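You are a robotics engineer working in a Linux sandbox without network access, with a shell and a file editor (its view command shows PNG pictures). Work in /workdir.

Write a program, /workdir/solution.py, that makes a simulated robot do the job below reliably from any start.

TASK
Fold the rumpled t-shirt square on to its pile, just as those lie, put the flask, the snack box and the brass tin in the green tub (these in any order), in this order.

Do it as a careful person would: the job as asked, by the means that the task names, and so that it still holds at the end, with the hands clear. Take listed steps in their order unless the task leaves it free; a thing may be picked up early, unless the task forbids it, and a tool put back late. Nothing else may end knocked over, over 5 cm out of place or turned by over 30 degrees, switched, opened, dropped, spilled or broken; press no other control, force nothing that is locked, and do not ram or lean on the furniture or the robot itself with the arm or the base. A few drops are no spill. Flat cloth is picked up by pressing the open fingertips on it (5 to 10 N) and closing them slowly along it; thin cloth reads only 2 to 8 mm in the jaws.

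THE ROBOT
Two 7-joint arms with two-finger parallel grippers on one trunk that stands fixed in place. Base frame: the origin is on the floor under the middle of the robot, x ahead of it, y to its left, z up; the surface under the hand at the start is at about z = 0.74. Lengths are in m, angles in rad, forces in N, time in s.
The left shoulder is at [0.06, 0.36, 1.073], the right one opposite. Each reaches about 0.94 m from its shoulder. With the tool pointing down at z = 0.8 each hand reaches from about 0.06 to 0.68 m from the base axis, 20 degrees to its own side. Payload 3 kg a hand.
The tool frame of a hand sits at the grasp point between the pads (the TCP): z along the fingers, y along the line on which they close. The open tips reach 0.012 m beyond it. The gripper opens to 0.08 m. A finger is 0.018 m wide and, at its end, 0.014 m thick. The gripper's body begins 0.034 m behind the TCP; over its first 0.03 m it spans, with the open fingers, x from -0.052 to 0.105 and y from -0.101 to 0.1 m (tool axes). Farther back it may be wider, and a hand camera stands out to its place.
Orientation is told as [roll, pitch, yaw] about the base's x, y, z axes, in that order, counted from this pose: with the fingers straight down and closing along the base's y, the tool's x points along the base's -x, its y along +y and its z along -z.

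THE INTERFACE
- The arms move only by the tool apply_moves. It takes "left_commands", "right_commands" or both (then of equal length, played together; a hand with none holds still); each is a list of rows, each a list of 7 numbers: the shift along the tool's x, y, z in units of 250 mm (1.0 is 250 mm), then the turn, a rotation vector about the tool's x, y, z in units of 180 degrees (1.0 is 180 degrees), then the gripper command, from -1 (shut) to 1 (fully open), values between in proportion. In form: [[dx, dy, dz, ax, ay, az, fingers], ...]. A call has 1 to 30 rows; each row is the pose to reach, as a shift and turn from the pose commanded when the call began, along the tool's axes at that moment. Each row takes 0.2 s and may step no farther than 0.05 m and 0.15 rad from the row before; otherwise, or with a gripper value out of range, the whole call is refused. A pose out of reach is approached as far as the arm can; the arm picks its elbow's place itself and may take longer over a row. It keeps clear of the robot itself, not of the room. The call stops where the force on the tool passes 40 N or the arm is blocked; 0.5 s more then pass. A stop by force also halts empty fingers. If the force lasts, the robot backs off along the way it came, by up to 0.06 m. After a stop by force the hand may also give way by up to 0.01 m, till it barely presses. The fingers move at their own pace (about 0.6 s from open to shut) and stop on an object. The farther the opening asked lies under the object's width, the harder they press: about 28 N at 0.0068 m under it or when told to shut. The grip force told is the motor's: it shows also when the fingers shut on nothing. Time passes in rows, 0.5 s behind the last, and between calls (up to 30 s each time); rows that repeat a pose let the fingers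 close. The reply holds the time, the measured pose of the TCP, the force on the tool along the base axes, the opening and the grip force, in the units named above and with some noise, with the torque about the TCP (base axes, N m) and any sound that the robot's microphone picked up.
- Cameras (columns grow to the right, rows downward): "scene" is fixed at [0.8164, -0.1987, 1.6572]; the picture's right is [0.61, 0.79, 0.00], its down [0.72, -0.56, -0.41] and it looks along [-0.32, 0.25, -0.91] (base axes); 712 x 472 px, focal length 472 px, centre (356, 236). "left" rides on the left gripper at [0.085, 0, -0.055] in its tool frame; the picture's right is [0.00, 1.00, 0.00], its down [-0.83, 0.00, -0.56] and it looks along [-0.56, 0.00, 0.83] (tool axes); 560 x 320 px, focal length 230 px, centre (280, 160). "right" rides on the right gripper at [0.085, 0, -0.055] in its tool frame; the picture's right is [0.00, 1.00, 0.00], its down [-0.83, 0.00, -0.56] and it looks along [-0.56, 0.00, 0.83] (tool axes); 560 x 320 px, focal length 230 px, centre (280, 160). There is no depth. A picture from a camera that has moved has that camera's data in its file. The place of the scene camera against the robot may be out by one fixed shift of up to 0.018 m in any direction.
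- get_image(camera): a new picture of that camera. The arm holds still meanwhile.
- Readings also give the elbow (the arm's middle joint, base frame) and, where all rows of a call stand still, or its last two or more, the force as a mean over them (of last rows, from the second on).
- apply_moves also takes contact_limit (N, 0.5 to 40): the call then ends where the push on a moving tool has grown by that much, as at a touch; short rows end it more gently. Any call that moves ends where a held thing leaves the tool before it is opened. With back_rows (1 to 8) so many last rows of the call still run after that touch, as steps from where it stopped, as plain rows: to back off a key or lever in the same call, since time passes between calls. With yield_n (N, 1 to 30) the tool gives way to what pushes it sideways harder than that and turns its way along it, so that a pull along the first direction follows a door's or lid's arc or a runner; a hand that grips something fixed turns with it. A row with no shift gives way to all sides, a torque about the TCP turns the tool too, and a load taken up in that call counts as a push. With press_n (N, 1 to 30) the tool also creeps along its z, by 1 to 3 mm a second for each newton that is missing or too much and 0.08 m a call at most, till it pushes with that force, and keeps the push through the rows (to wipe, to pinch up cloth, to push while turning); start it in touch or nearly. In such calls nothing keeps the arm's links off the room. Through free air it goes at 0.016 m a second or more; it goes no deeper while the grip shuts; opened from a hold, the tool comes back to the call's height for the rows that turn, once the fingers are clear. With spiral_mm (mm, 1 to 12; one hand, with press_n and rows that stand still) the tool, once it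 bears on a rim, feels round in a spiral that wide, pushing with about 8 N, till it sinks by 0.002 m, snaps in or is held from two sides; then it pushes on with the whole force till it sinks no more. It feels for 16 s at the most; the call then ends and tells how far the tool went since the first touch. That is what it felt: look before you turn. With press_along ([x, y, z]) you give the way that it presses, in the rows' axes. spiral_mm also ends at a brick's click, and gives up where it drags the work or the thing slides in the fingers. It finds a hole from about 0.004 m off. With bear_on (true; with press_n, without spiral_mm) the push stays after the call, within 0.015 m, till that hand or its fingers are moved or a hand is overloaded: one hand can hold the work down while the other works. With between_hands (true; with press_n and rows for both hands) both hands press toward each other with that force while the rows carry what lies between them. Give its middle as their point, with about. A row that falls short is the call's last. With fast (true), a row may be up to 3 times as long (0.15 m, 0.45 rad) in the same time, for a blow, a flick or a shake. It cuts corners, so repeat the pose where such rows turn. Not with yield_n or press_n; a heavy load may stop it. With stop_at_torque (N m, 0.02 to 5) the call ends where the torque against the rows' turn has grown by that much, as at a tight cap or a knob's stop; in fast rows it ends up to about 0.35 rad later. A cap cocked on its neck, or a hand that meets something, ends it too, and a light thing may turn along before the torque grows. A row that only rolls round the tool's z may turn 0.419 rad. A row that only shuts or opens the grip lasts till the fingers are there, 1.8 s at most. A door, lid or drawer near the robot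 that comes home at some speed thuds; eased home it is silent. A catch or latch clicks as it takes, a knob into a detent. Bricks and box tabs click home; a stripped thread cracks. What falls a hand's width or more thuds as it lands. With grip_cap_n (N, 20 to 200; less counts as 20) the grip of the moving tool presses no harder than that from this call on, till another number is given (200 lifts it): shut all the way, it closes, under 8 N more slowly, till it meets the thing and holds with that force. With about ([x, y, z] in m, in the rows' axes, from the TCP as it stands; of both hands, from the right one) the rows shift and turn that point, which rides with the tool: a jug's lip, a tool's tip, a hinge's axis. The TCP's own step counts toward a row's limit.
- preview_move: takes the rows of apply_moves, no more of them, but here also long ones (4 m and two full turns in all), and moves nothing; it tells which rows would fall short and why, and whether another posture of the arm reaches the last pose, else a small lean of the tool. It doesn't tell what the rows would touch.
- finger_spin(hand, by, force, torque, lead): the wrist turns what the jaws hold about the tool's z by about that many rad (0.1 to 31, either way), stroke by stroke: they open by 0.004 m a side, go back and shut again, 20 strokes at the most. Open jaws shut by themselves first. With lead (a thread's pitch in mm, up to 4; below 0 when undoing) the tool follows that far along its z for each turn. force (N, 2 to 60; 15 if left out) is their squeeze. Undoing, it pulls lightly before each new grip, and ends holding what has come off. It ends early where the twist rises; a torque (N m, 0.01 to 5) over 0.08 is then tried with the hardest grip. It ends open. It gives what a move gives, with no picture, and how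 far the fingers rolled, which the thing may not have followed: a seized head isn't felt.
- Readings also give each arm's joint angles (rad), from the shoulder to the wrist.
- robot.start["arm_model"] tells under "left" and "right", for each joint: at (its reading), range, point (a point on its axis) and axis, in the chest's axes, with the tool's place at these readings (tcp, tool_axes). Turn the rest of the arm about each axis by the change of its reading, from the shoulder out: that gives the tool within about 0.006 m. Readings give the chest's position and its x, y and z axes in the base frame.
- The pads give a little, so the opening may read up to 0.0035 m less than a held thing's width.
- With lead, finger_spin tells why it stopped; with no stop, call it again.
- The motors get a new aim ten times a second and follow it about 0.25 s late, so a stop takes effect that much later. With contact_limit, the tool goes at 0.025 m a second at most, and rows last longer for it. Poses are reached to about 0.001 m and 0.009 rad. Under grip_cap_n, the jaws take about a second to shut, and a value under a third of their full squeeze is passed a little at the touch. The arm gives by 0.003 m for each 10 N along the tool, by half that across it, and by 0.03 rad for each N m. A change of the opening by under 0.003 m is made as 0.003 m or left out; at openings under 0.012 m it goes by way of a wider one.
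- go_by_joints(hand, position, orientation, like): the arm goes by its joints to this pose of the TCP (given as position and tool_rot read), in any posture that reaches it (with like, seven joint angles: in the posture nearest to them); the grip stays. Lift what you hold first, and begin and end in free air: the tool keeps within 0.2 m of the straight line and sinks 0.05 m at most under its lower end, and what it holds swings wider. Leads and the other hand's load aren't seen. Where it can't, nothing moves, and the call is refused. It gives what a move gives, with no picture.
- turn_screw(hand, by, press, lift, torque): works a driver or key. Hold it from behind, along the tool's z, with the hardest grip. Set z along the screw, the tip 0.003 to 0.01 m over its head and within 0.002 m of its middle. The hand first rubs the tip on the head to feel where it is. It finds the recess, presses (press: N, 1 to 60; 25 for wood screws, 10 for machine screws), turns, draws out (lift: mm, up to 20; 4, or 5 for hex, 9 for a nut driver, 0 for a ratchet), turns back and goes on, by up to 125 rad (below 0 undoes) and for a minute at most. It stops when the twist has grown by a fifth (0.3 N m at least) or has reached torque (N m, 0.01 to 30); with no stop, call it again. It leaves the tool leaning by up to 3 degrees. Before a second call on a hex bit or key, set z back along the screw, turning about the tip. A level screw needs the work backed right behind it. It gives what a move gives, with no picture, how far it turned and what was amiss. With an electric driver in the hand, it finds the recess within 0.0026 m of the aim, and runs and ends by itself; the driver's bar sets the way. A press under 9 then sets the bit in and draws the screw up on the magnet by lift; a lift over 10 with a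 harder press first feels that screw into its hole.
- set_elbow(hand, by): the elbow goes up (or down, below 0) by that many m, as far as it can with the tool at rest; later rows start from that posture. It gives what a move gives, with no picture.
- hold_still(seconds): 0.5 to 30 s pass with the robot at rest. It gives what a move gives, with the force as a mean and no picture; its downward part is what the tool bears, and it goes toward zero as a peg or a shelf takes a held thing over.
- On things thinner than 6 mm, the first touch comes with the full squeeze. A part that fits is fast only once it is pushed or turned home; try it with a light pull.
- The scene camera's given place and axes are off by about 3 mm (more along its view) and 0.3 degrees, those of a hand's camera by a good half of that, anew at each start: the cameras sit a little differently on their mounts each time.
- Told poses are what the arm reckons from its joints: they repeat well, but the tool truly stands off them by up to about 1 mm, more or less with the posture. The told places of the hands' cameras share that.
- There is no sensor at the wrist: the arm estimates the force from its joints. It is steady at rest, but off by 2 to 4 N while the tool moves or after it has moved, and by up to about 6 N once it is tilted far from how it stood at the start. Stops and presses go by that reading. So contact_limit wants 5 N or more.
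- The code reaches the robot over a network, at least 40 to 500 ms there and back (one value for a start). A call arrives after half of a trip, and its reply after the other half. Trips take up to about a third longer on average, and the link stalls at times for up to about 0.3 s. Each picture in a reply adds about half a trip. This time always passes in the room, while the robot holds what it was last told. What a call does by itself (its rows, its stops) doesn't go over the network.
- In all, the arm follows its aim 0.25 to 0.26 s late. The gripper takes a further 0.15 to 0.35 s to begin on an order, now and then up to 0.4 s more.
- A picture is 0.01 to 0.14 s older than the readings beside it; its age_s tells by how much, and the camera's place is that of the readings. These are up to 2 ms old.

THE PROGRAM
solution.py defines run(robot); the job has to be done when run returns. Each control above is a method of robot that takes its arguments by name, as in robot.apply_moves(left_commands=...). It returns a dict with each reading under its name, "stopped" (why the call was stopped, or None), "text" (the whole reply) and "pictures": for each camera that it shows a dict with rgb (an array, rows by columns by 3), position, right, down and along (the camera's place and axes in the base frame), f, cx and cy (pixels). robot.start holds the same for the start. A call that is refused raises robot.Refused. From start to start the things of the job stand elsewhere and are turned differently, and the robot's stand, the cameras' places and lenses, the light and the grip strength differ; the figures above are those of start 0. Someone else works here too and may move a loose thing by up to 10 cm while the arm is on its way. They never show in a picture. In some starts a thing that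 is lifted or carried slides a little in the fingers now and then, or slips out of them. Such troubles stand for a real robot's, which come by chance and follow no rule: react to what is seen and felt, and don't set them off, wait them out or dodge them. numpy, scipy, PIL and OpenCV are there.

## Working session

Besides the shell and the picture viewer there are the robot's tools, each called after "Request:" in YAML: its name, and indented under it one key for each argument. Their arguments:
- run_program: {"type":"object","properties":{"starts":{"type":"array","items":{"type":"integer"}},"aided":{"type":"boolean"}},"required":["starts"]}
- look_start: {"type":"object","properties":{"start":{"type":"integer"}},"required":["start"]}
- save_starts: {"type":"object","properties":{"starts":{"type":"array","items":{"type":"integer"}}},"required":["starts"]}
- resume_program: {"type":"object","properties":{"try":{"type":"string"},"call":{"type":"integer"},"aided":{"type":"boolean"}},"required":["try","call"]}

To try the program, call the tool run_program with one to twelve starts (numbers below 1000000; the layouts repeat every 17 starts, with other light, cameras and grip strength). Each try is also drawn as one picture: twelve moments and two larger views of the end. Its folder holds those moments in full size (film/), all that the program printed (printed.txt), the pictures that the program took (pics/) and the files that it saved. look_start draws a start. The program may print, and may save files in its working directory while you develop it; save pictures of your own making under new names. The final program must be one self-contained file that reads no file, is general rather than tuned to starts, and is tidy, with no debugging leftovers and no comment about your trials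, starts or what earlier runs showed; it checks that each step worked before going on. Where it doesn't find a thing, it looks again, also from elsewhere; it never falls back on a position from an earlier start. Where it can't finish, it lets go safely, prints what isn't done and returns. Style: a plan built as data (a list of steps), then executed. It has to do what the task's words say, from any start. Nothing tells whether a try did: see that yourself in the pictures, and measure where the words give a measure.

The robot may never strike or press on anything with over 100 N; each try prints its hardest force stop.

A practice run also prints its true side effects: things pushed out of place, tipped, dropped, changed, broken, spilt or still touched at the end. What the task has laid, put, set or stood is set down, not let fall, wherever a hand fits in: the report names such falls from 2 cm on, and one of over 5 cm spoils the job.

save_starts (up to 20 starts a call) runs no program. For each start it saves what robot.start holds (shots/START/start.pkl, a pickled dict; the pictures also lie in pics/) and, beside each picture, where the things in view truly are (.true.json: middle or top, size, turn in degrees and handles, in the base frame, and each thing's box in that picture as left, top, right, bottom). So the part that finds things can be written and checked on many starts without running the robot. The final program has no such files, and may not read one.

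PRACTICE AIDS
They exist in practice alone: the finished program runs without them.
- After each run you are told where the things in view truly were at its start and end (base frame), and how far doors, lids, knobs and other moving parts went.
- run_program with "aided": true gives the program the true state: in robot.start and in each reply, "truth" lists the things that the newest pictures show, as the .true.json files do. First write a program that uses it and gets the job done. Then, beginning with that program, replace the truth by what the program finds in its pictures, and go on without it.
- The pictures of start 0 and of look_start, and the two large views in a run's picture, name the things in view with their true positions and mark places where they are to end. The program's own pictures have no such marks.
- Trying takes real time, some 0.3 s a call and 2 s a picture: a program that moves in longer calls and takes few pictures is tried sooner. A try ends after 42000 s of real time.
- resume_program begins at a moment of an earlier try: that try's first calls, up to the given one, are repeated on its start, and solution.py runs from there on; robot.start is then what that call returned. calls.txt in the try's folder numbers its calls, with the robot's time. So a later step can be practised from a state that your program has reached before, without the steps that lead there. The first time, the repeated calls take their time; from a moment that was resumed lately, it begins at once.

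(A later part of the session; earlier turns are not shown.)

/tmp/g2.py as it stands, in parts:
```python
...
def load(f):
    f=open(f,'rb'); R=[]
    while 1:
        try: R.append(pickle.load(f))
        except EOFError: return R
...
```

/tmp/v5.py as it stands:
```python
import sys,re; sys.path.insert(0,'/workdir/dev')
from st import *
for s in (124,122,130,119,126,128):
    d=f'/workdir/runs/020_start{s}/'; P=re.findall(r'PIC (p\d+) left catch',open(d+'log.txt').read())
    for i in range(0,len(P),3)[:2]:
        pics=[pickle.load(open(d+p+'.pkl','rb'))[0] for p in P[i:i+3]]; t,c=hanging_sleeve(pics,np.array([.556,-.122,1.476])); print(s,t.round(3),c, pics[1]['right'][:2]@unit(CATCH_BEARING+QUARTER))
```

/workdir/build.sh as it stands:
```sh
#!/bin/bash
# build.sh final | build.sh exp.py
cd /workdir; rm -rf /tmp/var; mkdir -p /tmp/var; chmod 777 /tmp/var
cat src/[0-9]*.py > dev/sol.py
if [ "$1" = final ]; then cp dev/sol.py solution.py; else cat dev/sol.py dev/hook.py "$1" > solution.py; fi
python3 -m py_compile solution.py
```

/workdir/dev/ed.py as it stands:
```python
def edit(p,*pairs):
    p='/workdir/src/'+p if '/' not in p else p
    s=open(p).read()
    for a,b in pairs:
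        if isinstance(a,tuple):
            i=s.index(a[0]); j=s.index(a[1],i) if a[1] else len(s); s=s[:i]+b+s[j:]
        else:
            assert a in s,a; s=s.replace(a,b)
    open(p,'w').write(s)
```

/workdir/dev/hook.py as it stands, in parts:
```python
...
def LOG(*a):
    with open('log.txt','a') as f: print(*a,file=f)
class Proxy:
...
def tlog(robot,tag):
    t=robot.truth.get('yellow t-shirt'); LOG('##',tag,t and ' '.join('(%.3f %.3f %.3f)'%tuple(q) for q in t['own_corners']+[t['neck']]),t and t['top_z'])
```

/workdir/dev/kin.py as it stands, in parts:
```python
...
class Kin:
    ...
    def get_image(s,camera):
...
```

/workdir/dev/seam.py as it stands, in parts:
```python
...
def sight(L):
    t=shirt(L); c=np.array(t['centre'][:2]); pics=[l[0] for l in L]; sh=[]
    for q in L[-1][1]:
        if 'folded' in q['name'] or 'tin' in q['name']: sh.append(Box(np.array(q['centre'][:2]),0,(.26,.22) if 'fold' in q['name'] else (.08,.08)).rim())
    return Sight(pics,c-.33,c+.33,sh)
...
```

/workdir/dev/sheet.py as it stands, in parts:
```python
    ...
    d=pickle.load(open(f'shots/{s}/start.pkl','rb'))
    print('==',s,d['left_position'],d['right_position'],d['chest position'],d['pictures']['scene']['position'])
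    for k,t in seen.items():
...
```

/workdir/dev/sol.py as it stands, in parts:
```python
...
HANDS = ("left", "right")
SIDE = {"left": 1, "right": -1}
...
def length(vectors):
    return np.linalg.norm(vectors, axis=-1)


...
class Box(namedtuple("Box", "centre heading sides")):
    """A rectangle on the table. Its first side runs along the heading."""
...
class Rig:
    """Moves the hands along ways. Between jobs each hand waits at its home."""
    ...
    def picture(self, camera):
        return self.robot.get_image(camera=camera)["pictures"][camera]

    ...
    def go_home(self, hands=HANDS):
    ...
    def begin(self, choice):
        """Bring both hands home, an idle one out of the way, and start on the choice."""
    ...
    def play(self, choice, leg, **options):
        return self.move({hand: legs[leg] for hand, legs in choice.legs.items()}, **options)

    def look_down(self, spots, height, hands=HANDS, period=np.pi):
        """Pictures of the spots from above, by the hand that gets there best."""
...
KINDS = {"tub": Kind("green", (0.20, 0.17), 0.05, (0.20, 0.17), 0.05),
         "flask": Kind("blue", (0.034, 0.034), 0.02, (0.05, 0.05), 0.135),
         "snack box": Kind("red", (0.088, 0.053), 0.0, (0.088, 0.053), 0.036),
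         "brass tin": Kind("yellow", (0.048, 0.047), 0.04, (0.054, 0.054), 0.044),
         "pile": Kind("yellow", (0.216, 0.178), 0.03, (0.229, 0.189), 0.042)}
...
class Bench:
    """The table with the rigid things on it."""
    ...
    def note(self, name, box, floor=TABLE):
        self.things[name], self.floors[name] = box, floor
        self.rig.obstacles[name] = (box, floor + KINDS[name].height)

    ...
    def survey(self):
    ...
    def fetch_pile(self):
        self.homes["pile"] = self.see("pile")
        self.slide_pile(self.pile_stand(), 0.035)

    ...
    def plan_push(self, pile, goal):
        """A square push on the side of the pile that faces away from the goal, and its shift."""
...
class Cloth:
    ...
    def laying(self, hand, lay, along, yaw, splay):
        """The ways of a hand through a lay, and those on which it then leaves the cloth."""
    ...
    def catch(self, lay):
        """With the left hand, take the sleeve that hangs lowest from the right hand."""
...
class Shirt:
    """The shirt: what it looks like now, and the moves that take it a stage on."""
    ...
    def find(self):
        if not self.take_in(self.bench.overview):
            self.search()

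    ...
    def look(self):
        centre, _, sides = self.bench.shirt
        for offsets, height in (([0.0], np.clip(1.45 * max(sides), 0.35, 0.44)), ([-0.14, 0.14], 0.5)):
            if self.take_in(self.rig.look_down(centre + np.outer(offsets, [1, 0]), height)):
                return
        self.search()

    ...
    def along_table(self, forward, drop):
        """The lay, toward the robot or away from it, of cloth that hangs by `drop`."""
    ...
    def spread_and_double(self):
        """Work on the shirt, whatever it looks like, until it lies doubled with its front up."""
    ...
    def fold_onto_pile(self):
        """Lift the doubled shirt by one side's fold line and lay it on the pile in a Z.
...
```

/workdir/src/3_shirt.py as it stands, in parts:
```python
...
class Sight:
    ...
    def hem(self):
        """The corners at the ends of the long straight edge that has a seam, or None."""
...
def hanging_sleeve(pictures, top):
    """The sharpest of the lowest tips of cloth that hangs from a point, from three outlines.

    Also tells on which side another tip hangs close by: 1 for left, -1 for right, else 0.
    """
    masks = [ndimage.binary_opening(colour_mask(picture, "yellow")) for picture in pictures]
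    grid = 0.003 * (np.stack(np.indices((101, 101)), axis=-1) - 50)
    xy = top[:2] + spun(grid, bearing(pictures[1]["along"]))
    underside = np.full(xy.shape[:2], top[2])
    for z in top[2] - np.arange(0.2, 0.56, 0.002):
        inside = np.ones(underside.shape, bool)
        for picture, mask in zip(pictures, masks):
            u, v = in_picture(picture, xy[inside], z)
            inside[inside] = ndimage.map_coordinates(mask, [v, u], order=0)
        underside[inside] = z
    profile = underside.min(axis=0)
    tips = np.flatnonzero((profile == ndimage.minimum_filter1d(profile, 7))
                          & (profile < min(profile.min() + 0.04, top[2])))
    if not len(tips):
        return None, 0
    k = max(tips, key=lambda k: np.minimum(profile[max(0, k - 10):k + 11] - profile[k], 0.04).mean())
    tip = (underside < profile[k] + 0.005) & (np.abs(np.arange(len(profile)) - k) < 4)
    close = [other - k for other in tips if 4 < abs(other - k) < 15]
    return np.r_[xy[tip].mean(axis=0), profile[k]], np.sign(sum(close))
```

```bash
cd /workdir; cat dev/e_push.py; for s in 22 39 5; do echo == $s; cut -c1-200 runs/016_start$s/log.txt | head -40; done
```

```text
def run(robot):
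    v=variant(); robot=Proxy(robot); rig=Rig(robot); bench=Bench(rig)
    def pl():
        rig.picture('right'); return [(t['centre'][:2],t['yaw']) for t in rig.robot.r.get_image(camera='right')['truth'] if 'folded' in t['name']]
    bench.note('pile',Box(np.array([.49,-.56]),0,KINDS['pile'].sides)); rig.wall=.95
    for lean,h,step in [[(0.02,.005,.016),(.25,.004,.016)],[(.25,.008,.03),(.02,.012,.03)],[(.5,.002,.008),(.12,.006,.016)]][v]:
      for d in (-1,1):
        pile=bench.see('pile'); n=np.array([0,d]); st=pile.centre-n*(.0945+.009)
        xy=np.array([st-.025*n,st-.025*n]+[st+k*.05*n for k in range(5)]+[st+.175*n]*2); hs=np.array([.08]+[h]*7+[.08])
        yaw=-QUARTER*d if 0 else QUARTER*d
        ways=tips_at(xy[:, :]*[1,1]-[0,0],hs,yaw,lean*n,WIDE_OPEN)
        if d==1 and pile.centre[1]>-.6: pass
        ch=rig.choose({'right':[Option([w[None] for w in ways],0)]},('pile',)); ch=ch._replace(cost=0); LOG('## PUSH',lean,h,step,d); rig.begin(ch)
        for k in range(1,9): rig.play(ch,k,step=step if k<7 else .045)
        bench.note('pile',pile._replace(centre=pile.centre+.2*n)); bench.see('pile'); LOG('## at',pl())
    rig.go_home()
== 22
VARIANT 1
  choice 0.0 {'right': [0.0, -0.43, -0.0]}
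1 t=2.3/5 go_home<begin 6 |l 0.500 0.340 1.030 F1 0 -0.3 w80.1 g0 |r 0.500 -0.340 1.030 F-0 1 -0.6 w80.1 g0
2 t=3.5/8 take_posture<begin 1 |r 0.500 -0.340 1.030 F-0 1 -0.8 w80.1 g0
3 t=5.8/13 begin<_logged_begin 7 |r 0.544 -0.560 1.056 F3 1 -1.7 w80.1 g0
4 PIC p001 right look_down<see<_run_code
## PUSH 0.25 0.008 0.03 -1
  choice 0.0 {'right': [-1.57, 0.0, -0.25]}
5 t=8.9/21 go_home<begin 7 |r 0.499 -0.340 1.030 F2 0 -0.2 w80.1 g0
6 t=12.5/28 take_posture<begin J |r 0.500 -0.339 1.030 F3 1 -0.4 w80.1 g0
7 t=15.0/34 begin<_logged_begin 7 |r 0.489 -0.424 0.834 F2 1 0.9 w80.1 g0
8 t=16.5/43 _run_code<_run_module_as_main 3 |r 0.489 -0.424 0.762 F2 1 0.7 w80.1 g0
9 t=17.7/62 _run_code<_run_module_as_main 1 |r 0.489 -0.448 0.762 F1 0 -0.1 w80.1 g0
10 t=19.0/70 _run_code<_run_module_as_main 2 |r 0.489 -0.499 0.762 F1 1 0.1 w80.1 g0
11 t=20.4/74 _run_code<_run_module_as_main 2 |r 0.489 -0.549 0.762 F1 0 -1.0 w80.1 g0
12 t=21.8/79 _run_code<_run_module_as_main 2 |r 0.489 -0.598 0.761 F3 0 -0.4 w80.1 g0
13 t=23.3/83 _run_code<_run_module_as_main 2 |r 0.490 -0.649 0.762 F1 2 -0.1 w80.1 g0
14 t=24.6/87 _run_code<_run_module_as_main 1 |r 0.489 -0.623 0.762 F-0 1 -0.9 w80.1 g0
15 t=26.0/89 _run_code<_run_module_as_main 2 |r 0.489 -0.623 0.833 F2 0 -1.8 w80.1 g0
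  choice 0.0 {'right': [-1.57, -0.0, 0.43]}
16 t=29.4/96 go_home<begin 11 |r 0.500 -0.340 1.030 F2 -1 -2.7 w80.1 g0
17 t=31.0/99 take_posture<begin J |r 0.500 -0.340 1.030 F2 0 -2.9 w80.1 g0
18 t=34.3/105 begin<_logged_begin 12 |r 0.489 -0.810 1.055 F3 -2 -0.5 w80.1 g0
19 PIC p002 right look_down<see<_run_code
20 PIC p003 right pl<_run_code<_run_module_as_main
## at [([0.486, -0.748], -92.0), ([0.487, -0.755], -93.0)]
  choice 0.0 {'right': [-1.57, -0.0, 0.43]}
21 t=39.7/118 go_home<begin 12 |r 0.500 -0.339 1.030 F3 1 1.1 w80.1 g0
22 t=40.9/120 take_posture<begin 1 |r 0.500 -0.340 1.030 F3 1 1.7 w80.1 g0
23 t=44.3/127 begin<_logged_begin 12 |r 0.485 -0.803 1.056 F3 0 -1.6 w80.1 g0
24 PIC p004 right look_down<see<_run_code
## PUSH 0.25 0.008 0.03 1
  choice 0.0 {'right': [1.57, 0.0, 0.25]}
25 t=48.6/136 go_home<begin 12 |r 0.499 -0.340 1.030 F2 1 -1.0 w80.1 g0
26 t=54.4/147 take_posture<begin 24 |r 0.500 -0.340 1.030 F1 -0 -1.8 w80.1 g0
27 t=59.0/157 begin<_logged_begin 17 |r 0.485 -0.880 0.834 F4 -1 -1.0 w80.1 g0
28 t=60.5/160 _run_code<_run_module_as_main 3 |r 0.486 -0.880 0.762 F0 -0 0.4 w80.1 g0
29 t=61.7/163 _run_code<_run_module_as_main 1 |r 0.486 -0.855 0.762 F3 1 0.3 w80.1 g0
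30 t=63.1/167 _run_code<_run_module_as_main 2 |r 0.485 -0.805 0.761 F3 -1 0.3 w80.1 g0
31 t=64.4/172 _run_code<_run_module_as_main 2 |r 0.485 -0.755 0.761 F2 -0 -1.4 w80.1 g0
== 39
VARIANT 0
  choice 0.0 {'right': [0.0, -0.43, -0.0]}
1 t=1.7/4 go_home<begin 5 |l 0.500 0.341 1.030 F-0 -3 -0.3 w80.0 g0 |r 0.500 -0.341 1.030 F-1 1 -0.3 w80.0 g0
2 t=2.5/6 take_posture<begin 1 |r 0.500 -0.340 1.030 F-1 1 0.1 w80.0 g0
3 t=4.5/10 begin<_logged_begin 7 |r 0.544 -0.560 1.056 F-0 1 -0.6 w80.0 g0
4 PIC p001 right look_down<see<_run_code
## PUSH 0.02 0.005 0.016 -1
  choice 0.0 {'right': [-1.57, 0.0, -0.02]}
5 t=7.0/17 go_home<begin 7 |r 0.500 -0.340 1.030 F-0 -0 0.5 w80.0 g0
6 t=10.0/24 take_posture<begin 12 |r 0.500 -0.340 1.031 F0 0 -0.3 w80.0 g0
7 t=12.0/28 begin<_logged_begin 7 |r 0.488 -0.429 0.832 F-1 0 1.4 w80.0 g0
8 t=13.6/33 _run_code<_run_module_as_main 5 |r 0.488 -0.428 0.758 F-1 0 0.8 w80.0 g0
9 t=14.6/35 _run_code<_run_module_as_main 2 |r 0.488 -0.454 0.758 F-1 1 -0.1 w80.0 g0
10 t=16.1/41 _run_code<_run_module_as_main 4 |r 0.487 -0.504 0.758 F0 2 0.3 w80.0 g0
11 t=17.5/48 _run_code<_run_module_as_main 4 |r 0.488 -0.554 0.758 F-0 0 0.2 w80.0 g0
12 t=18.9/54 _run_code<_run_module_as_main 4 |r 0.488 -0.604 0.757 F-1 1 0.3 w80.0 g0
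13 t=20.3/61 _run_code<_run_module_as_main 4 |r 0.488 -0.654 0.757 F1 1 1.3 w80.0 g0
14 t=21.3/64 _run_code<_run_module_as_main 1 |r 0.487 -0.629 0.757 F-1 -0 0.4 w80.0 g0
15 t=22.3/66 _run_code<_run_module_as_main 2 |r 0.488 -0.628 0.832 F-0 -0 -0.5 w80.0 g0
  choice 0.0 {'right': [-1.57, -0.0, 0.43]}
16 t=25.2/71 go_home<begin 11 |r 0.499 -0.340 1.030 F-0 -1 0.2 w80.0 g0
17 t=26.7/75 take_posture<begin J |r 0.500 -0.340 1.029 F-1 -1 0.4 w80.0 g0
18 t=29.9/81 begin<_logged_begin 12 |r 0.488 -0.811 1.056 F1 -0 0.5 w80.0 g0
19 PIC p002 right look_down<see<_run_code
20 PIC p003 right pl<_run_code<_run_module_as_main
## at [([0.486, -0.755], -93.0), ([0.488, -0.758], -93.0)]
  choice 0.0 {'right': [-1.57, -0.0, 0.43]}
21 t=33.5/91 go_home<begin 12 |r 0.500 -0.339 1.030 F-0 -1 -0.2 w80.0 g0
22 t=34.4/92 take_posture<begin 1 |r 0.499 -0.340 1.030 F0 -0 0.6 w80.0 g0
23 t=37.5/98 begin<_logged_begin 12 |r 0.483 -0.807 1.056 F0 0 0.1 w80.0 g0
24 PIC p004 right look_down<see<_run_code
## PUSH 0.02 0.005 0.016 1
  choice 0.0 {'right': [1.57, 0.0, 0.02]}
25 t=40.9/106 go_home<begin 12 |r 0.500 -0.340 1.030 F-0 -1 0.3 w80.0 g0
26 t=46.4/117 take_posture<begin 24 |r 0.500 -0.340 1.030 F0 1 -0.9 w80.0 g0
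27 t=50.4/126 begin<_logged_begin 17 |r 0.483 -0.882 0.833 F-1 1 1.5 w80.0 g0
28 t=52.0/129 _run_code<_run_module_as_main 5 |r 0.482 -0.882 0.758 F-1 0 0.9 w80.0 g0
29 t=53.0/132 _run_code<_run_module_as_main 2 |r 0.483 -0.857 0.757 F-0 -0 -0.5 w80.0 g0
30 t=54.5/137 _run_code<_run_module_as_main 4 |r 0.483 -0.807 0.757 F-0 -1 -0.1 w80.0 g0
31 t=55.9/142 _run_code<_run_module_as_main 4 |r 0.483 -0.757 0.757 F1 -1 -0.1 w80.0 g0
== 5
VARIANT 2
  choice 0.0 {'right': [0.0, -0.43, -0.0]}
1 t=1.7/4 go_home<begin 5 |l 0.500 0.341 1.029 F0 -0 2.1 w80.1 g0 |r 0.500 -0.341 1.030 F1 1 0.8 w80.1 g0
2 t=2.6/6 take_posture<begin 1 |r 0.500 -0.340 1.030 F1 0 0.6 w80.1 g0
3 t=4.7/11 begin<_logged_begin 7 |r 0.544 -0.560 1.057 F-0 2 -0.3 w80.1 g0
4 PIC p001 right look_down<see<_run_code
## PUSH 0.5 0.002 0.008 -1
  choice 0.0 {'right': [-1.57, 0.0, -0.5]}
5 t=7.1/18 go_home<begin 7 |r 0.500 -0.339 1.030 F0 -0 0.0 w80.1 g0
6 t=10.3/25 take_posture<begin J |r 0.500 -0.340 1.030 F-0 1 0.1 w80.1 g0
7 t=13.7/32 begin<_logged_begin 8 |r 0.490 -0.419 0.834 F-1 -0 0.3 w80.1 g0
8 t=16.4/65 _run_code<_run_module_as_main 10 |r 0.490 -0.418 0.757 F0 -0 2.6 w80.1 g0
9 t=17.9/90 _run_code<_run_module_as_main 4 |r 0.490 -0.443 0.757 F-1 2 0.3 w80.1 g0
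10 t=20.0/115 _run_code<_run_module_as_main 7 |r 0.490 -0.493 0.757 F1 1 0.4 w80.1 g0
11 t=22.1/122 _run_code<_run_module_as_main 7 |r 0.490 -0.543 0.756 F0 2 1.1 w80.1 g0
12 t=24.1/129 _run_code<_run_module_as_main 7 |r 0.490 -0.594 0.757 F0 2 1.6 w80.1 g0
13 t=26.2/137 _run_code<_run_module_as_main 7 |r 0.490 -0.643 0.757 F0 0 1.2 w80.1 g0
14 t=27.1/139 _run_code<_run_module_as_main 1 |r 0.490 -0.618 0.757 F0 -1 -1.1 w80.1 g0
15 t=28.2/141 _run_code<_run_module_as_main 2 |r 0.490 -0.619 0.835 F-0 1 -0.7 w80.1 g0
  choice 0.0 {'right': [-1.57, -0.0, 0.43]}
16 t=31.2/147 go_home<begin 11 |r 0.500 -0.340 1.030 F0 -1 -1.0 w80.1 g0
17 t=33.8/152 take_posture<begin J |r 0.500 -0.340 1.030 F0 -1 1.0 w80.1 g0
18 t=37.0/158 begin<_logged_begin 12 |r 0.490 -0.807 1.057 F1 -0 1.0 w80.1 g0
19 PIC p002 right look_down<see<_run_code
20 PIC p003 right pl<_run_code<_run_module_as_main
## at [([0.489, -0.744], -91.0), ([0.488, -0.752], -93.0)]
  choice 0.0 {'right': [-1.57, -0.0, 0.43]}
21 t=41.1/168 go_home<begin 12 |r 0.500 -0.340 1.030 F1 -1 0.1 w80.1 g0
22 t=41.9/170 take_posture<begin 1 |r 0.500 -0.340 1.030 F1 0 0.4 w80.1 g0
23 t=45.2/175 begin<_logged_begin 12 |r 0.489 -0.799 1.057 F1 1 -0.2 w80.1 g0
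24 PIC p004 right look_down<see<_run_code
## PUSH 0.5 0.002 0.008 1
  choice 0.0 {'right': [1.57, 0.0, 0.5]}
25 t=48.6/182 go_home<begin 12 |r 0.499 -0.340 1.030 F1 0 0.7 w80.1 g0
26 t=54.0/191 take_posture<begin 24 |r 0.500 -0.340 1.031 F0 0 0.2 w80.1 g0
27 t=58.3/200 begin<_logged_begin 17 |r 0.489 -0.879 0.834 F-0 -0 -0.2 w80.1 g0
28 t=60.9/205 _run_code<_run_module_as_main 10 |r 0.489 -0.879 0.757 F2 -0 0.0 w80.1 g0
29 t=62.4/209 _run_code<_run_module_as_main 4 |r 0.489 -0.854 0.756 F2 -1 -0.5 w80.1 g0
30 t=64.5/217 _run_code<_run_module_as_main 7 |r 0.489 -0.804 0.757 F2 -1 -1.3 w80.1 g0
31 t=66.6/226 _run_code<_run_module_as_main 7 |r 0.489 -0.754 0.756 F2 -1 -0.6 w80.1 g0
```

```bash
cd /workdir; head -30 dev/e_end.py; sed -n '/^15[0-9] /p' runs/020_start124/log.txt | cut -c1-170; grep -n "^12[0-9] " runs/020_start126/log.txt | cut -c1-170; sed -n '150,156p' runs/020_start124/calls.txt | cut -c1-150; sed -n '120,124p' runs/020_start126/calls.txt | cut -c1-150
```

```text
def run(robot):
    robot=Proxy(robot); rig=Rig(robot); bench=Bench(rig); sh=Shirt(rig,bench)
    try:
        bench.survey(); sh.take_in(bench.overview); bench.clear_room()
        sh.look(); flat,cr=sh.sight.fit(); tlog(robot,'look %.3f %.3f area %.3f'%(flat.match,cr.match,sh.sight.area))
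        LOG('## OP sides',flat.values); cw=sh.fold_sides(flat); sh.look(); tlog(robot,str(sh.sight.extent()))
        neck=sh.sight.extent().centre+.2*unit(cw); rig.look_down([sh.sight.extent().centre],.3)
        bench.slide_pile(PILE_STAND,.035); sh.look()
        LOG('## OP pile'); sh.fold_onto_pile(sh.sight.extent(),neck); rig.look_down([bench.things['pile'].centre],.36); tlog(robot,'on pile')
        bench.shirt=None; bench.note('pile',bench.things['pile'],TABLE+.012); bench.slide_pile(bench.homes['pile'].centre,.015,True); rig.look_down([bench.things['pile'].centre],.36); tlog(robot,'home')
    except Trouble as e: LOG('## TROUBLE',e)
    rig.go_home()
150 t=344.7/2675 lay<g 1 |l 0.789 0.125 0.765 F-2 -0 0.9 w20.2 g0 |r 0.792 -0.164 0.766 F-1 1 1.5 w20.2 g0
151 t=346.8/2692 lay<g 5 |l 0.828 0.125 0.828 F-1 0 -0.5 w20.2 g0 |r 0.829 -0.165 0.827 F-2 0 -0.3 w20.2 g0
152 t=349.5/2697 lay<g 6 |l 0.630 0.243 0.954 F-1 -0 1.1 w20.2 g0 |r 0.620 -0.267 0.954 F-2 -1 1.0 w20.2 g0
153 t=352.1/2702 go_home<begin 5 |l 0.501 0.340 1.030 F-2 0 -0.2 w20.2 g0 |r 0.501 -0.340 1.030 F-2 2 0.9 w20.2 g0
154 t=356.1/2709 take_posture<enter 12 |l 0.500 0.340 1.030 F0 -0 0.7 w20.2 g0
155 t=358.9/2714 enter<begin 10 |l 0.481 -0.020 1.089 F-1 0 -0.5 w80.0 g0
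156 PIC p027 left look_down<look<_l
157 t=363.0/2723 go_home<begin 10 |l 0.500 0.340 1.030 F-1 -1 1.0 w80.0 g0
158 t=364.7/2726 take_posture<enter 1 |l 0.500 0.339 1.030 F-2 -0 0.9 w80.0 g0
159 t=367.7/2732 enter<begin 11 |l 0.340 -0.021 1.155 F-1 0 0.2 w80.0 g0
158:120 t=280.8/1427 take_posture<enter 10 |l 0.500 0.340 1.030 F0 2 -1.1 w80.0 g0
159:121 t=284.3/1542 enter<catch 10 |l 0.605 0.091 1.107 F1 -1 -0.1 w80.0 g0
160:122 t=285.3/1569 catch<g 1 |l 0.605 0.091 1.107 F1 -1 -0.1 w80.0 g0
161:123 PIC p023 left catch<g<hang_and_spread
162:124 t=287.6/1637 catch<g 6 |l 0.497 0.088 1.105 F0 -3 -2.7 w80.0 g0
163:125 PIC p024 left catch<g<hang_and_spread
164:126 t=290.0/1709 catch<g 6 |l 0.404 0.035 1.106 F1 -2 -2.7 w80.0 g0
165:127 PIC p025 left catch<g<hang_and_spread
167:128 t=294.1/1838 catch<g 14 |l 0.542 -0.094 1.042 F-1 -3 -0.6 w42.0 g0
168:129 t=296.0/1898 catch<g 1 |l 0.542 -0.094 1.042 F-3 -3 -2.2 w3.1 g31
150 344.7 s apply_moves
151 346.8 s apply_moves
152 349.5 s apply_moves
153 352.1 s apply_moves
154 356.1 s apply_moves
155 358.9 s apply_moves
156 359.2 s get_image
120 280.8 s apply_moves
121 284.3 s apply_moves
122 285.3 s apply_moves
123 285.5 s get_image
124 287.6 s apply_moves
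```

```bash
cd /workdir; sed -n '/STEP spread and double/,/STEP put the pile back/p' runs/020_start124/log.txt | cut -c1-190 | tail -105
```

```text
163 t=375.1/2748 go_home<begin 10 |l 0.500 0.339 1.030 F-2 -0 0.5 w80.0 g0
164 t=376.5/2751 take_posture<enter J |l 0.500 0.339 1.030 F-2 0 0.8 w80.0 g0
165 t=380.0/2758 enter<begin 10 |l 0.378 -0.026 0.957 F-2 -1 1.0 w80.0 g0
166 PIC p030 left look_down<face_up<spread_and_double
  # collar 0.067 [0.406, -0.03]
  choice 1.4 {'left': [-1.55, 0.0, -0.0], 'right': [1.59, -0.0, 0.0]}
167 t=387.4/2776 go_home<begin 10 |l 0.499 0.340 1.030 F-2 0 0.1 w80.0 g0
168 t=390.5/2783 take_posture<enter 12 |l 0.499 0.340 1.030 F-1 0 -0.5 w80.0 g0
169 t=393.5/2789 take_posture<enter J |r 0.500 -0.340 1.030 F-2 0 0.5 w20.2 g0
170 t=396.3/2794 enter<begin 10 |l 0.615 0.119 0.824 F-0 0 1.0 w30.1 g0 |r 0.622 -0.171 0.823 F-2 0 -0.2 w30.1 g0
  # preview every row is in reach
172 t=398.3/2808 pinch<g 5 |l 0.615 0.119 0.755 F-0 0 2.8 w30.1 g0 |r 0.621 -0.171 0.754 F-3 0 4.0 w30.1 g0
173 t=399.2/2821 pinch<g 1 |l 0.615 0.119 0.755 F-2 1 7.9 w30.1 g0 |r 0.621 -0.171 0.754 F-3 -0 6.6 w30.1 g0
174 t=404.9/2895 pinch<g 1 |l 0.615 0.119 0.755 F-2 1 6.4 w4.3 g11 |r 0.621 -0.171 0.755 F0 1 5.3 w3.8 g31
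  # pinch True
175 t=410.4/3006 lift<handle 24 |l 0.383 -0.024 1.002 F-1 3 -0.2 w4.2 g10 |r 0.679 -0.026 1.004 F-1 0 -0.6 w3.7 g32
176 t=414.8/3157 lay<g 14 |l 0.386 0.214 0.773 F-2 1 0.1 w4.2 g10 |r 0.672 0.206 0.774 F-4 2 1.7 w3.5 g32
177 t=416.2/3178 lay<g 1 |l 0.386 0.214 0.773 F-3 1 -0.4 w20.2 g0 |r 0.672 0.206 0.774 F-4 1 1.7 w19.5 g0
178 t=418.1/3198 lay<g 6 |l 0.386 0.255 0.832 F-2 2 0.5 w20.2 g0 |r 0.672 0.246 0.834 F-3 2 0.4 w19.5 g0
179 t=420.7/3203 lay<g 6 |l 0.518 0.359 0.957 F-2 0 1.8 w20.2 g0 |r 0.616 0.021 0.957 F-2 1 0.2 w19.5 g0
  # lay True
  # double True
  choice 0.0 {'left': [0.0, -0.43, -0.0]}
180 t=423.6/3209 go_home<begin 10 |l 0.500 0.340 1.030 F-1 0 -0.8 w20.2 g0 |r 0.500 -0.339 1.030 F-2 1 1.0 w19.5 g0
181 t=425.3/3212 take_posture<enter J |l 0.500 0.339 1.030 F-1 1 1.4 w20.2 g0
182 t=427.6/3217 enter<begin 7 |l 0.584 0.093 1.089 F-0 2 0.3 w79.8 g0
183 PIC p031 left look_down<look<_l
  choice 0.2 {'right': [3.14, 0.43, -0.0]}
184 t=430.5/3222 go_home<begin 7 |l 0.499 0.340 1.030 F-1 -0 -0.4 w79.8 g0
185 t=433.8/3227 swing_out<begin 9 |l 0.396 0.645 1.030 F-2 0 -0.4 w79.8 g0
186 t=438.5/3235 take_posture<enter J |r 0.500 -0.339 1.030 F-2 1 1.9 w19.5 g0
187 t=442.4/3241 enter<begin 12 |r 0.336 0.093 1.155 F-3 -0 -0.2 w79.7 g0
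188 PIC p032 right look_down<look<_l
189 t=445.6/3247 look_down<look 7 |r 0.616 0.093 1.155 F-4 -0 0.6 w79.7 g0
190 PIC p033 right look_down<look<_l
## look down=True (0.690 0.080 0.745) (0.382 0.052 0.748) (0.345 0.107 0.741) (0.706 0.114 0.741) (0.533 0.000 0.742) 0.773
  # fit ('DBL', [0.535, 0.013], np.float64(1.6), np.float64(0.94), 'area 0.079')
  choice 0.0 {'right': [3.14, 0.43, -0.0]}
191 t=450.0/3255 go_home<begin 12 |r 0.500 -0.339 1.030 F-2 0 0.9 w79.7 g0
192 t=451.7/3258 take_posture<enter J |r 0.500 -0.339 1.030 F-1 -1 1.5 w79.7 g0
193 t=455.2/3264 enter<begin 10 |r 0.479 0.044 0.958 F-3 0 1.3 w79.7 g0
194 PIC p034 right look_down<face_up<spread_and_double
  # collar 0.060 [0.539, 0.007]
## STEP fetch the pile
  choice 0.2 {'right': [3.14, 0.43, -0.0]}
195 t=459.5/3272 go_home<begin 10 |r 0.501 -0.340 1.029 F-1 -0 0.5 w79.7 g0
196 t=462.4/3276 take_posture<enter J |r 0.500 -0.340 1.030 F-1 1 0.7 w79.7 g0
197 t=464.5/3280 enter<begin 7 |r 0.433 -0.555 1.057 F-3 0 -0.9 w79.7 g0
198 PIC p035 right look_down<see<g
  # see ('pile', [0.491, -0.556], np.float64(0.02))
  choice 0.0 {'right': [-1.55, -0.0, 0.25]}
199 t=468.0/3287 go_home<begin 7 |r 0.500 -0.341 1.030 F-2 1 -0.1 w79.7 g0
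200 t=475.6/3299 take_posture<enter J |r 0.500 -0.340 1.030 F-2 1 0.9 w79.7 g0
201 t=478.9/3303 enter<begin 12 |r 0.490 -0.687 0.833 F-2 0 0.3 w79.7 g0
202 t=482.5/3310 slide_pile<fetch_pile 2 |r 0.491 -0.687 0.763 F-3 0 2.2 w79.7 g0
203 t=484.6/3317 slide_pile<fetch_pile 7 |r 0.491 -0.642 0.763 F-2 1 1.2 w79.7 g0
204 t=489.6/3335 slide_pile<fetch_pile 21 |r 0.490 -0.235 0.762 F-2 0 0.4 w79.7 g0
205 t=491.1/3339 slide_pile<fetch_pile 3 |r 0.490 -0.261 0.834 F-2 1 0.9 w79.7 g0
  choice 0.0 {'right': [-1.57, -0.0, 0.43]}
206 t=493.3/3344 go_home<begin 7 |r 0.500 -0.340 1.030 F-1 0 -0.8 w79.7 g0
207 t=494.3/3345 take_posture<enter 1 |r 0.499 -0.340 1.030 F-2 0 0.2 w79.7 g0
208 t=496.0/3349 enter<begin 5 |r 0.491 -0.185 1.057 F-2 1 0.0 w79.7 g0
209 PIC p036 right look_down<see<g
  # see ('pile', [0.479, -0.129], np.float64(0.09))
## STEP fold the shirt on to the pile
  choice 0.2 {'left': [0.0, -0.43, -0.0]}
210 t=498.1/3355 go_home<begin 5 |r 0.500 -0.341 1.031 F-2 1 0.4 w79.7 g0
211 t=501.4/3361 swing_out<begin 9 |l 0.499 0.341 1.030 F-0 0 1.1 w79.8 g0
212 t=503.1/3365 take_posture<enter 1 |l 0.500 0.340 1.030 F-1 -1 1.3 w79.8 g0
213 t=505.2/3369 enter<begin 7 |l 0.588 0.109 1.094 F-2 1 0.2 w79.8 g0
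214 PIC p037 left look_down<look<_l
  choice 0.8 {'left': [-3.14, 0.43, 0.0]}
215 t=507.9/3376 go_home<begin 7 |l 0.499 0.341 1.029 F-1 -2 0.8 w79.8 g0
216 t=513.4/3386 take_posture<enter 24 |l 0.500 0.340 1.030 F-1 0 0.3 w79.8 g0
217 t=515.9/3391 enter<begin 9 |l 0.339 0.109 1.155 F-1 -1 0.5 w79.8 g0
218 PIC p038 left look_down<look<_l
219 t=518.3/3395 look_down<look 7 |l 0.619 0.109 1.155 F-2 0 -0.1 w79.8 g0
220 PIC p039 left look_down<look<_l
## look down=True (0.690 0.080 0.745) (0.382 0.052 0.748) (0.345 0.107 0.741) (0.706 0.114 0.741) (0.533 0.000 0.742) 0.773
  # fit ('DBL', [0.537, 0.014], np.float64(1.61), np.float64(0.941), 'area 0.079')
  choice 0.0 {'left': [-3.14, 0.43, 0.0]}
221 t=521.3/3400 go_home<begin 8 |l 0.499 0.340 1.030 F-0 -0 0.6 w79.8 g0
222 t=522.5/3403 take_posture<enter J |l 0.500 0.340 1.030 F-1 -0 1.4 w79.8 g0
223 t=525.0/3407 enter<begin 8 |l 0.481 0.043 0.958 F-3 -1 1.2 w79.8 g0
224 PIC p040 left look_down<face_up<fold_onto_pile
  # collar 0.064 [0.537, 0.008]
  choice 5.1 {'left': [-1.53, 0.0, -0.0], 'right': [1.61, -0.01, 0.15]}
225 t=530.1/3417 go_home<begin 8 |l 0.499 0.340 1.030 F-2 -1 -0.4 w79.8 g0
226 t=532.9/3422 take_posture<enter J |l 0.500 0.340 1.030 F-2 0 0.1 w79.8 g0
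227 t=538.4/3431 take_posture<enter J |r 0.500 -0.340 1.030 F-2 0 2.0 w79.7 g0
228 t=542.1/3437 enter<begin 14 |l 0.621 0.217 0.826 F-1 0 0.2 w30.6 g0 |r 0.629 0.058 0.828 F-1 -0 0.9 w29.8 g0
  # preview every row is in reach
230 t=544.8/3459 pinch<g 5 |l 0.621 0.217 0.757 F-1 -0 4.0 w28.8 g0 |r 0.629 0.057 0.758 F-2 2 3.2 w29.8 g0
231 t=545.8/3470 pinch<g 1 |l 0.621 0.217 0.757 F-1 0 5.3 w28.8 g0 |r 0.630 0.057 0.757 F-2 1 4.5 w29.8 g0
232 t=546.8/3482 pinch<g 1 |l 0.621 0.217 0.757 F-2 0 7.8 w28.8 g0 |r 0.630 0.058 0.757 F-2 0 7.0 w29.8 g0
233 t=552.5/3566 pinch<g 1 |l 0.622 0.217 0.757 F-1 1 5.7 w2.4 g14 |r 0.629 0.058 0.757 F-2 1 5.9 w4.0 g10
  # pinch True
234 t=558.7/3654 lift<handle 27 |l 0.367 -0.021 1.156 F-2 0 -1.2 w2.2 g14 |r 0.533 -0.006 1.156 F-0 1 0.7 w3.8 g10
235 t=567.9/3807 lay<g 30 |l 0.377 -0.141 0.886 F-2 1 0.4 w2.2 g14 |r 0.543 -0.127 0.886 F-0 -0 0.1 w3.8 g10
236 t=569.5/3845 lay<g 4 |l 0.370 -0.055 0.823 F-2 -1 0.2 w2.2 g14 |r 0.536 -0.042 0.823 F-1 -1 0.2 w3.8 g10
237 t=570.8/3873 lay<g 1 |l 0.370 -0.055 0.823 F-2 -1 0.0 w20.3 g0 |r 0.536 -0.041 0.823 F-1 -1 0.9 w19.8 g0
238 t=572.8/3895 lay<g 6 |l 0.366 -0.015 0.883 F-2 -0 -1.0 w20.3 g0 |r 0.533 -0.001 0.883 F-0 1 -1.2 w19.8 g0
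239 t=575.9/3901 lay<g 7 |l 0.434 0.132 1.006 F-2 -0 0.6 w20.3 g0 |r 0.510 -0.244 1.007 F-1 1 -0.2 w19.8 g0
  # lay True
## STEP put the pile back
```

```bash
cd /workdir; cat dev/st.py | head -60; ls runs/020_start124/ runs/020_start124/film; python3 - <<'E'
import pickle
p,t=pickle.load(open('/workdir/runs/020_start124/p041.pkl','rb'))
for x in t: print(x)
E
```

```text
"""st.py cols cell RUN[:idx] ... : ortho views of every Shirt.look, with true corners (1,2 hem; A,B sleeves; N neck)"""
import sys,re,pickle; sys.path.insert(0,'/workdir/dev')
from sol import *
def looks(run):
    out=[]; cur=[]
    for l in open(f'/workdir/runs/{run}/log.txt'):
        m=re.search(r'PIC (p\d+) \w+ (\S+)',l)
        if m and ('<look<' in m[2] or 'search' in m[2]): cur.append(m[1])
        if l.startswith('## look'): out.append(cur); cur=[]
    return [[pickle.load(open(f'/workdir/runs/{run}/{p}.pkl','rb')) for p in c] for c in out if c]
def shirt(L): return [t for t in L[-1][1] if t['name']=='yellow t-shirt'][0]
def tile(L,tag,cell,R=.29,marks=True):
    t=shirt(L); pics=[l[0] for l in L]; c=np.array(t['centre'][:2]); c=Sight(pics,c-.33,c+.33,[]).extent().centre
    m=Map(pics,c-R,c+R,cell); im=np.stack([m.layer(lambda p:p['rgb'][...,k]) for k in(2,1,0)],-1)
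    y=m.coloured('yellow'); im=np.ascontiguousarray(np.clip(im*205/np.percentile(im[y][:,2],90),0,255).astype(np.uint8)[::-1,::-1])
    P=lambda q:tuple((np.array(m.shape)-m.cells(q[:2]))[::-1].astype(int).tolist())
    if marks:
      for n,q in zip('12BAN',t['own_corners']+[t['neck']]): cv2.circle(im,P(q),2,(0,0,255),-1); cv2.putText(im,n,P(q),0,.4,(255,255,255))
    cv2.putText(im,tag,(2,11),0,.4,(255,255,255)); n=int(2*R/cell)-1; return im[:n,:n],P
def montage(ims,cols):
    while len(ims)%cols: ims.append(ims[0]*0)
    cv2.imwrite('/workdir/view/a.png',np.vstack([np.hstack(ims[i:i+cols]) for i in range(0,len(ims),cols)]))
def sets(args):
    for a in args:
        d,_,sel=a.partition(':'); LL=looks(d)
        for i in ([int(c,36) for c in sel] or range(1,len(LL))): yield f"{d.replace('_start','s')}#{i}",LL[i]
if __name__=='__main__':
    montage([tile(L,tag,float(sys.argv[2]))[0] for tag,L in sets(sys.argv[3:])],int(sys.argv[1]))
runs/020_start124/:
calls.txt
film
film.png
log.txt
p001.pkl
p002.pkl
p003.pkl
p004.pkl
p005.pkl
p006.pkl
p007.pkl
p008.pkl
p009.pkl
p010.pkl
p011.pkl
p012.pkl
p013.pkl
p014.pkl
p015.pkl
p016.pkl
p017.pkl
p018.pkl
p019.pkl
p020.pkl
p021.pkl
p022.pkl
p023.pkl
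p024.pkl
p025.pkl
p026.pkl
p027.pkl
p028.pkl
p029.pkl
p030.pkl
p031.pkl
p032.pkl
p033.pkl
p034.pkl
p035.pkl
p036.pkl
p037.pkl
p038.pkl
p039.pkl
p040.pkl
p041.pkl
p042.pkl
p043.pkl
p044.pkl
p045.pkl
p046.pkl
p047.pkl
p048.pkl
p049.pkl
p050.pkl
p051.pkl
p052.pkl
p053.pkl
p054.pkl
p055.pkl
p056.pkl
p057.pkl
p058.pkl
p059.pkl
p060.pkl
p061.pkl
p062.pkl
p063.pkl
p064.pkl
p065.pkl
p066.pkl
pics
printed.txt
readings.pk
solution.py

runs/020_start124/film:
00_0s.png
01_39s.png
02_62s.png
03_103s.png
04_150s.png
05_195s.png
06_275s.png
07_343s.png
08_485s.png
09_670s.png
10_745s.png
11_850s.png
{'name': 'yellow t-shirt', 'centre': [0.432, -0.465, 0.789], 'corners': [[0.595, -0.537, 0.786], [0.582, -0.381, 0.791], [0.297, -0.423, 0.752], [0.274, -0.512, 0.751]], 'top_z': 0.828, 'own_corners': [[0.297, -0.517, 0.742], [0.339, -0.48, 0.741], [0.496, -0.389, 0.784], [0.508, -0.47, 0.806]], 'lies_open': 0.33, 'neck': [0.596, -0.47, 0.783]}
{'name': 'flask', 'centre': [0.763, -0.675, 0.807], 'size': [0.05, 0.05, 0.135], 'yaw': 18.0, 'tilt': 0, 'foot_top_z': [0.74, 0.875]}
{'name': 'school basket', 'top': [0.789, -0.432, 0.745], 'size': [0.162, 0.192], 'yaw': 90.0}
{'name': 'snack box', 'centre': [0.658, 0.434, 0.758], 'size': [0.053, 0.088, 0.036], 'yaw': -123.0, 'tilt': 0, 'foot_top_z': [0.74, 0.776]}
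{'name': 'brass tin', 'centre': [0.82, 0.42, 0.762], 'size': [0.054, 0.054, 0.044], 'yaw': -94.0, 'tilt': 0, 'foot_top_z': [0.74, 0.784]}
{'name': 'green tub', 'centre': [0.789, -0.432, 0.765], 'size': [0.17, 0.2, 0.05], 'yaw': 90.0, 'tilt': 0, 'foot_top_z': [0.74, 0.79]}
{'name': 'folded yellow t-shirt', 'centre': [0.486, -0.458, 0.75], 'size': [0.189, 0.229, 0.021], 'yaw': -91.0, 'tilt': 0, 'foot_top_z': [0.738, 0.762]}
```

```bash
cd /workdir; python3 - <<'E'
import pickle,numpy as np,cv2
from PIL import Image
rows=[]
for s,ps in ((124,(31,41,42)),(122,(31,41,42)),(130,(31,41,42)),(119,(35,45,46))):
    rows.append(np.hstack([pickle.load(open(f'runs/020_start{s}/p{p:03d}.pkl','rb'))[0]['rgb'][:260] for p in ps]))
Image.fromarray(np.vstack(rows)).save('view/a.png')
E
```

```text
(no output)
```

View /workdir/view/a.png

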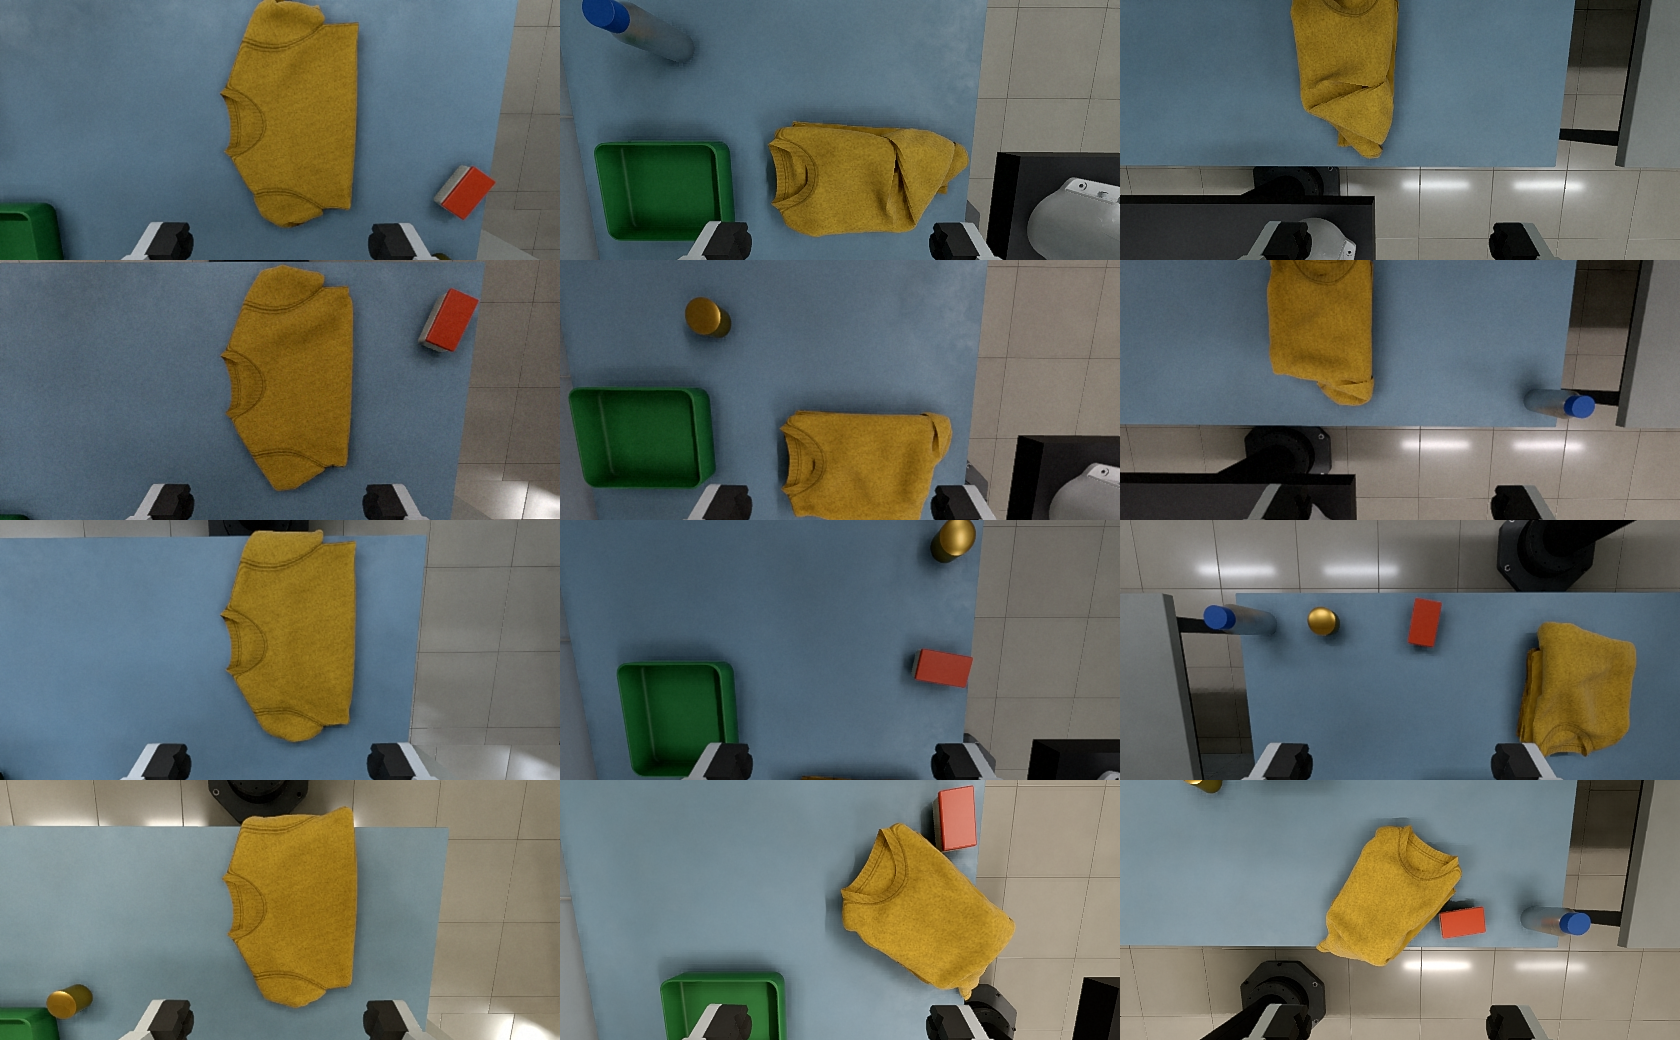

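```bash
cd /workdir; python3 - <<'E'
import sys; sys.path.insert(0,'dev')
from ed import edit
edit('src/3_shirt.py',
("""    tip = (underside < profile[k] + 0.005) & (np.abs(np.arange(len(profile)) - k) < 4)
    close = [other - k for other in tips if 4 < abs(other - k) < 15]
    return np.r_[xy[tip].mean(axis=0), profile[k]], np.sign(sum(close))""",
"""    tip = (underside < profile[k] + 0.005) & (np.abs(np.arange(len(profile)) - k) < 4)
    aside = (grid[0, :, 1] - grid[tip][:, 1].mean())[profile < profile[k] + 0.019]
    crowded = 0.016 < np.abs(aside).max() < 0.04
    return np.r_[xy[tip].mean(axis=0), profile[k]], crowded * np.sign(aside.min() + aside.max())"""))
E
./build.sh dev/e_full.py; python3 /tmp/v5.py
cat > dev/e_res.py <<'E'
exec(open('/dev/null').read())
E
cat dev/e_full.py > dev/e_res.py; cat >> dev/e_res.py <<'E'
def snap(rig,tag,cam='scene'):
    rig.picture(cam); tlog(rig.robot,tag)
def truths(rig):
    for t in rig.robot.r.get_image(camera='right')['truth']:
        if 'shirt' in t['name']: LOG('## T',t)
    rig.robot.calls+=1
def exp_catch(robot):
    rig=Rig(robot); bench=Bench(rig); sh=Shirt(rig,bench); rig.aim['right'][6]=0
    bench.low,bench.high=np.array([.195,-.9]),np.array([.915,.5]); rig.wall=.94
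    for n,xy in(('pile',(.44,-.56)),('brass tin',(.8,-.8))): bench.note(n,Box(np.array(xy),0,KINDS[n].sides))
    lay=sh.along_table(np.pi,.33); en,sw=rig.enter,rig.swing_out; rig.enter=rig.swing_out=lambda *a:None
    mv=rig.move
    def move(paths,step=.045,**k):
        if step==.014:
            for w in paths['left']: snap(rig,'sweep','left'); r=mv({'left':[w]},step)
            snap(rig,'swept','left'); return r
        return mv(paths,step,**k)
    rig.move=move
    ok=sh.cloth.catch(lay); rig.enter,rig.swing_out,rig.move=en,sw,mv; snap(rig,'caught','left')
    span=np.clip(length(rig.aim["left"][:3]-rig.aim["right"][:3])-.01,.2,.5)
    sh.cloth.lay({h:sh.cloth.laying(h,lay,SIDE[h]*span/2,rig.aim[h][3],.15) for h in HANDS},.04)
    bench.shirt=Box(np.array([.55,0]),0,(.3,.3)); sh.look(); sh.sight.hem(); rig.go_home()
def exp_end(robot):
    rig=Rig(robot); bench=Bench(rig); sh=Shirt(rig,bench)
    bench.survey(); sh.find(); sh.spread_and_double(); bench.fetch_pile()
    lift=sh.cloth.lift
    def l(ch):
        r=lift(ch); snap(rig,'lifted'); return r
    sh.cloth.lift=l
    sh.fold_onto_pile(); pile=bench.things['pile']
    for off in ((0,0),):
        rig.look_down([pile.centre],.38,['right']); truths(rig)
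    rig.go_home(); snap(rig,'folded'); LOG('## CHECKPOINT')
    goal=bench.homes['pile'].centre
    shift,ch=bench.plan_push(pile,goal); rig.begin(ch); (hand,legs),=ch.legs.items()
    rig.play(ch,1,contact_limit=10); snap(rig,'down',hand); rig.play(ch,2,step=.007); snap(rig,'touch',hand)
    for part in np.linspace(0,1,7)[1:]:
        ok=rig.move({hand:[legs[2][0]+part*(legs[3][0]-legs[2][0])]},step=.012); snap(rig,'push',hand)
        if not ok: snap(rig,'stop'); break
    rig.move({hand:rig.aim[hand]+legs[4]-legs[3]})
    rig.look_down([rig.aim[hand][:2]-[0,.13]],.38,['right']); truths(rig); rig.go_home()
def run(robot):
    robot=Proxy(robot)
    (exp_catch if robot.start['right_position'][2]>1.3 else exp_end)(robot)
E
./build.sh dev/e_res.py; grep -n "'folded\|\"pile\"" runs/020_start126/log.txt | head -3; grep "# see ('pile" runs/020_start126/log.txt | head -2; grep -c . runs/020_start126/printed.txt; python3 - <<'E'
import pickle
p,t=pickle.load(open('/workdir/runs/020_start126/p025.pkl','rb'))
for x in t: print(x['name'],x.get('centre'))
E
```

```text
124 [ 0.561 -0.091  1.034] -0.0 1.0000089541875443
122 [ 0.563 -0.084  1.028] -0.0 0.9999076983143249
130 [ 0.543 -0.086  1.028] -1.0 0.9999434047029894
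119 [ 0.546 -0.082  1.03 ] -0.0 1.0000354228692223
126 [ 0.543 -0.094  1.026] -1.0 1.0000512478379924
126 [ 0.528 -0.067  1.034] -1.0 1.0000616103497162
128 [ 0.541 -0.103  1.028] -1.0 0.9999715605917736
128 [ 0.56  -0.149  1.05 ] -1.0 0.9999281421365882
  # see ('pile', [0.441, -0.707], np.float64(0.03))
4
yellow t-shirt [0.544, -0.114, 1.243]
flask [0.714, -0.7, 0.807]
school basket None
snack box [0.307, -0.985, 0.758]
brass tin [0.64, -0.851, 0.762]
green tub [0.744, -0.447, 0.765]
folded yellow t-shirt [0.44, -0.713, 0.75]
```

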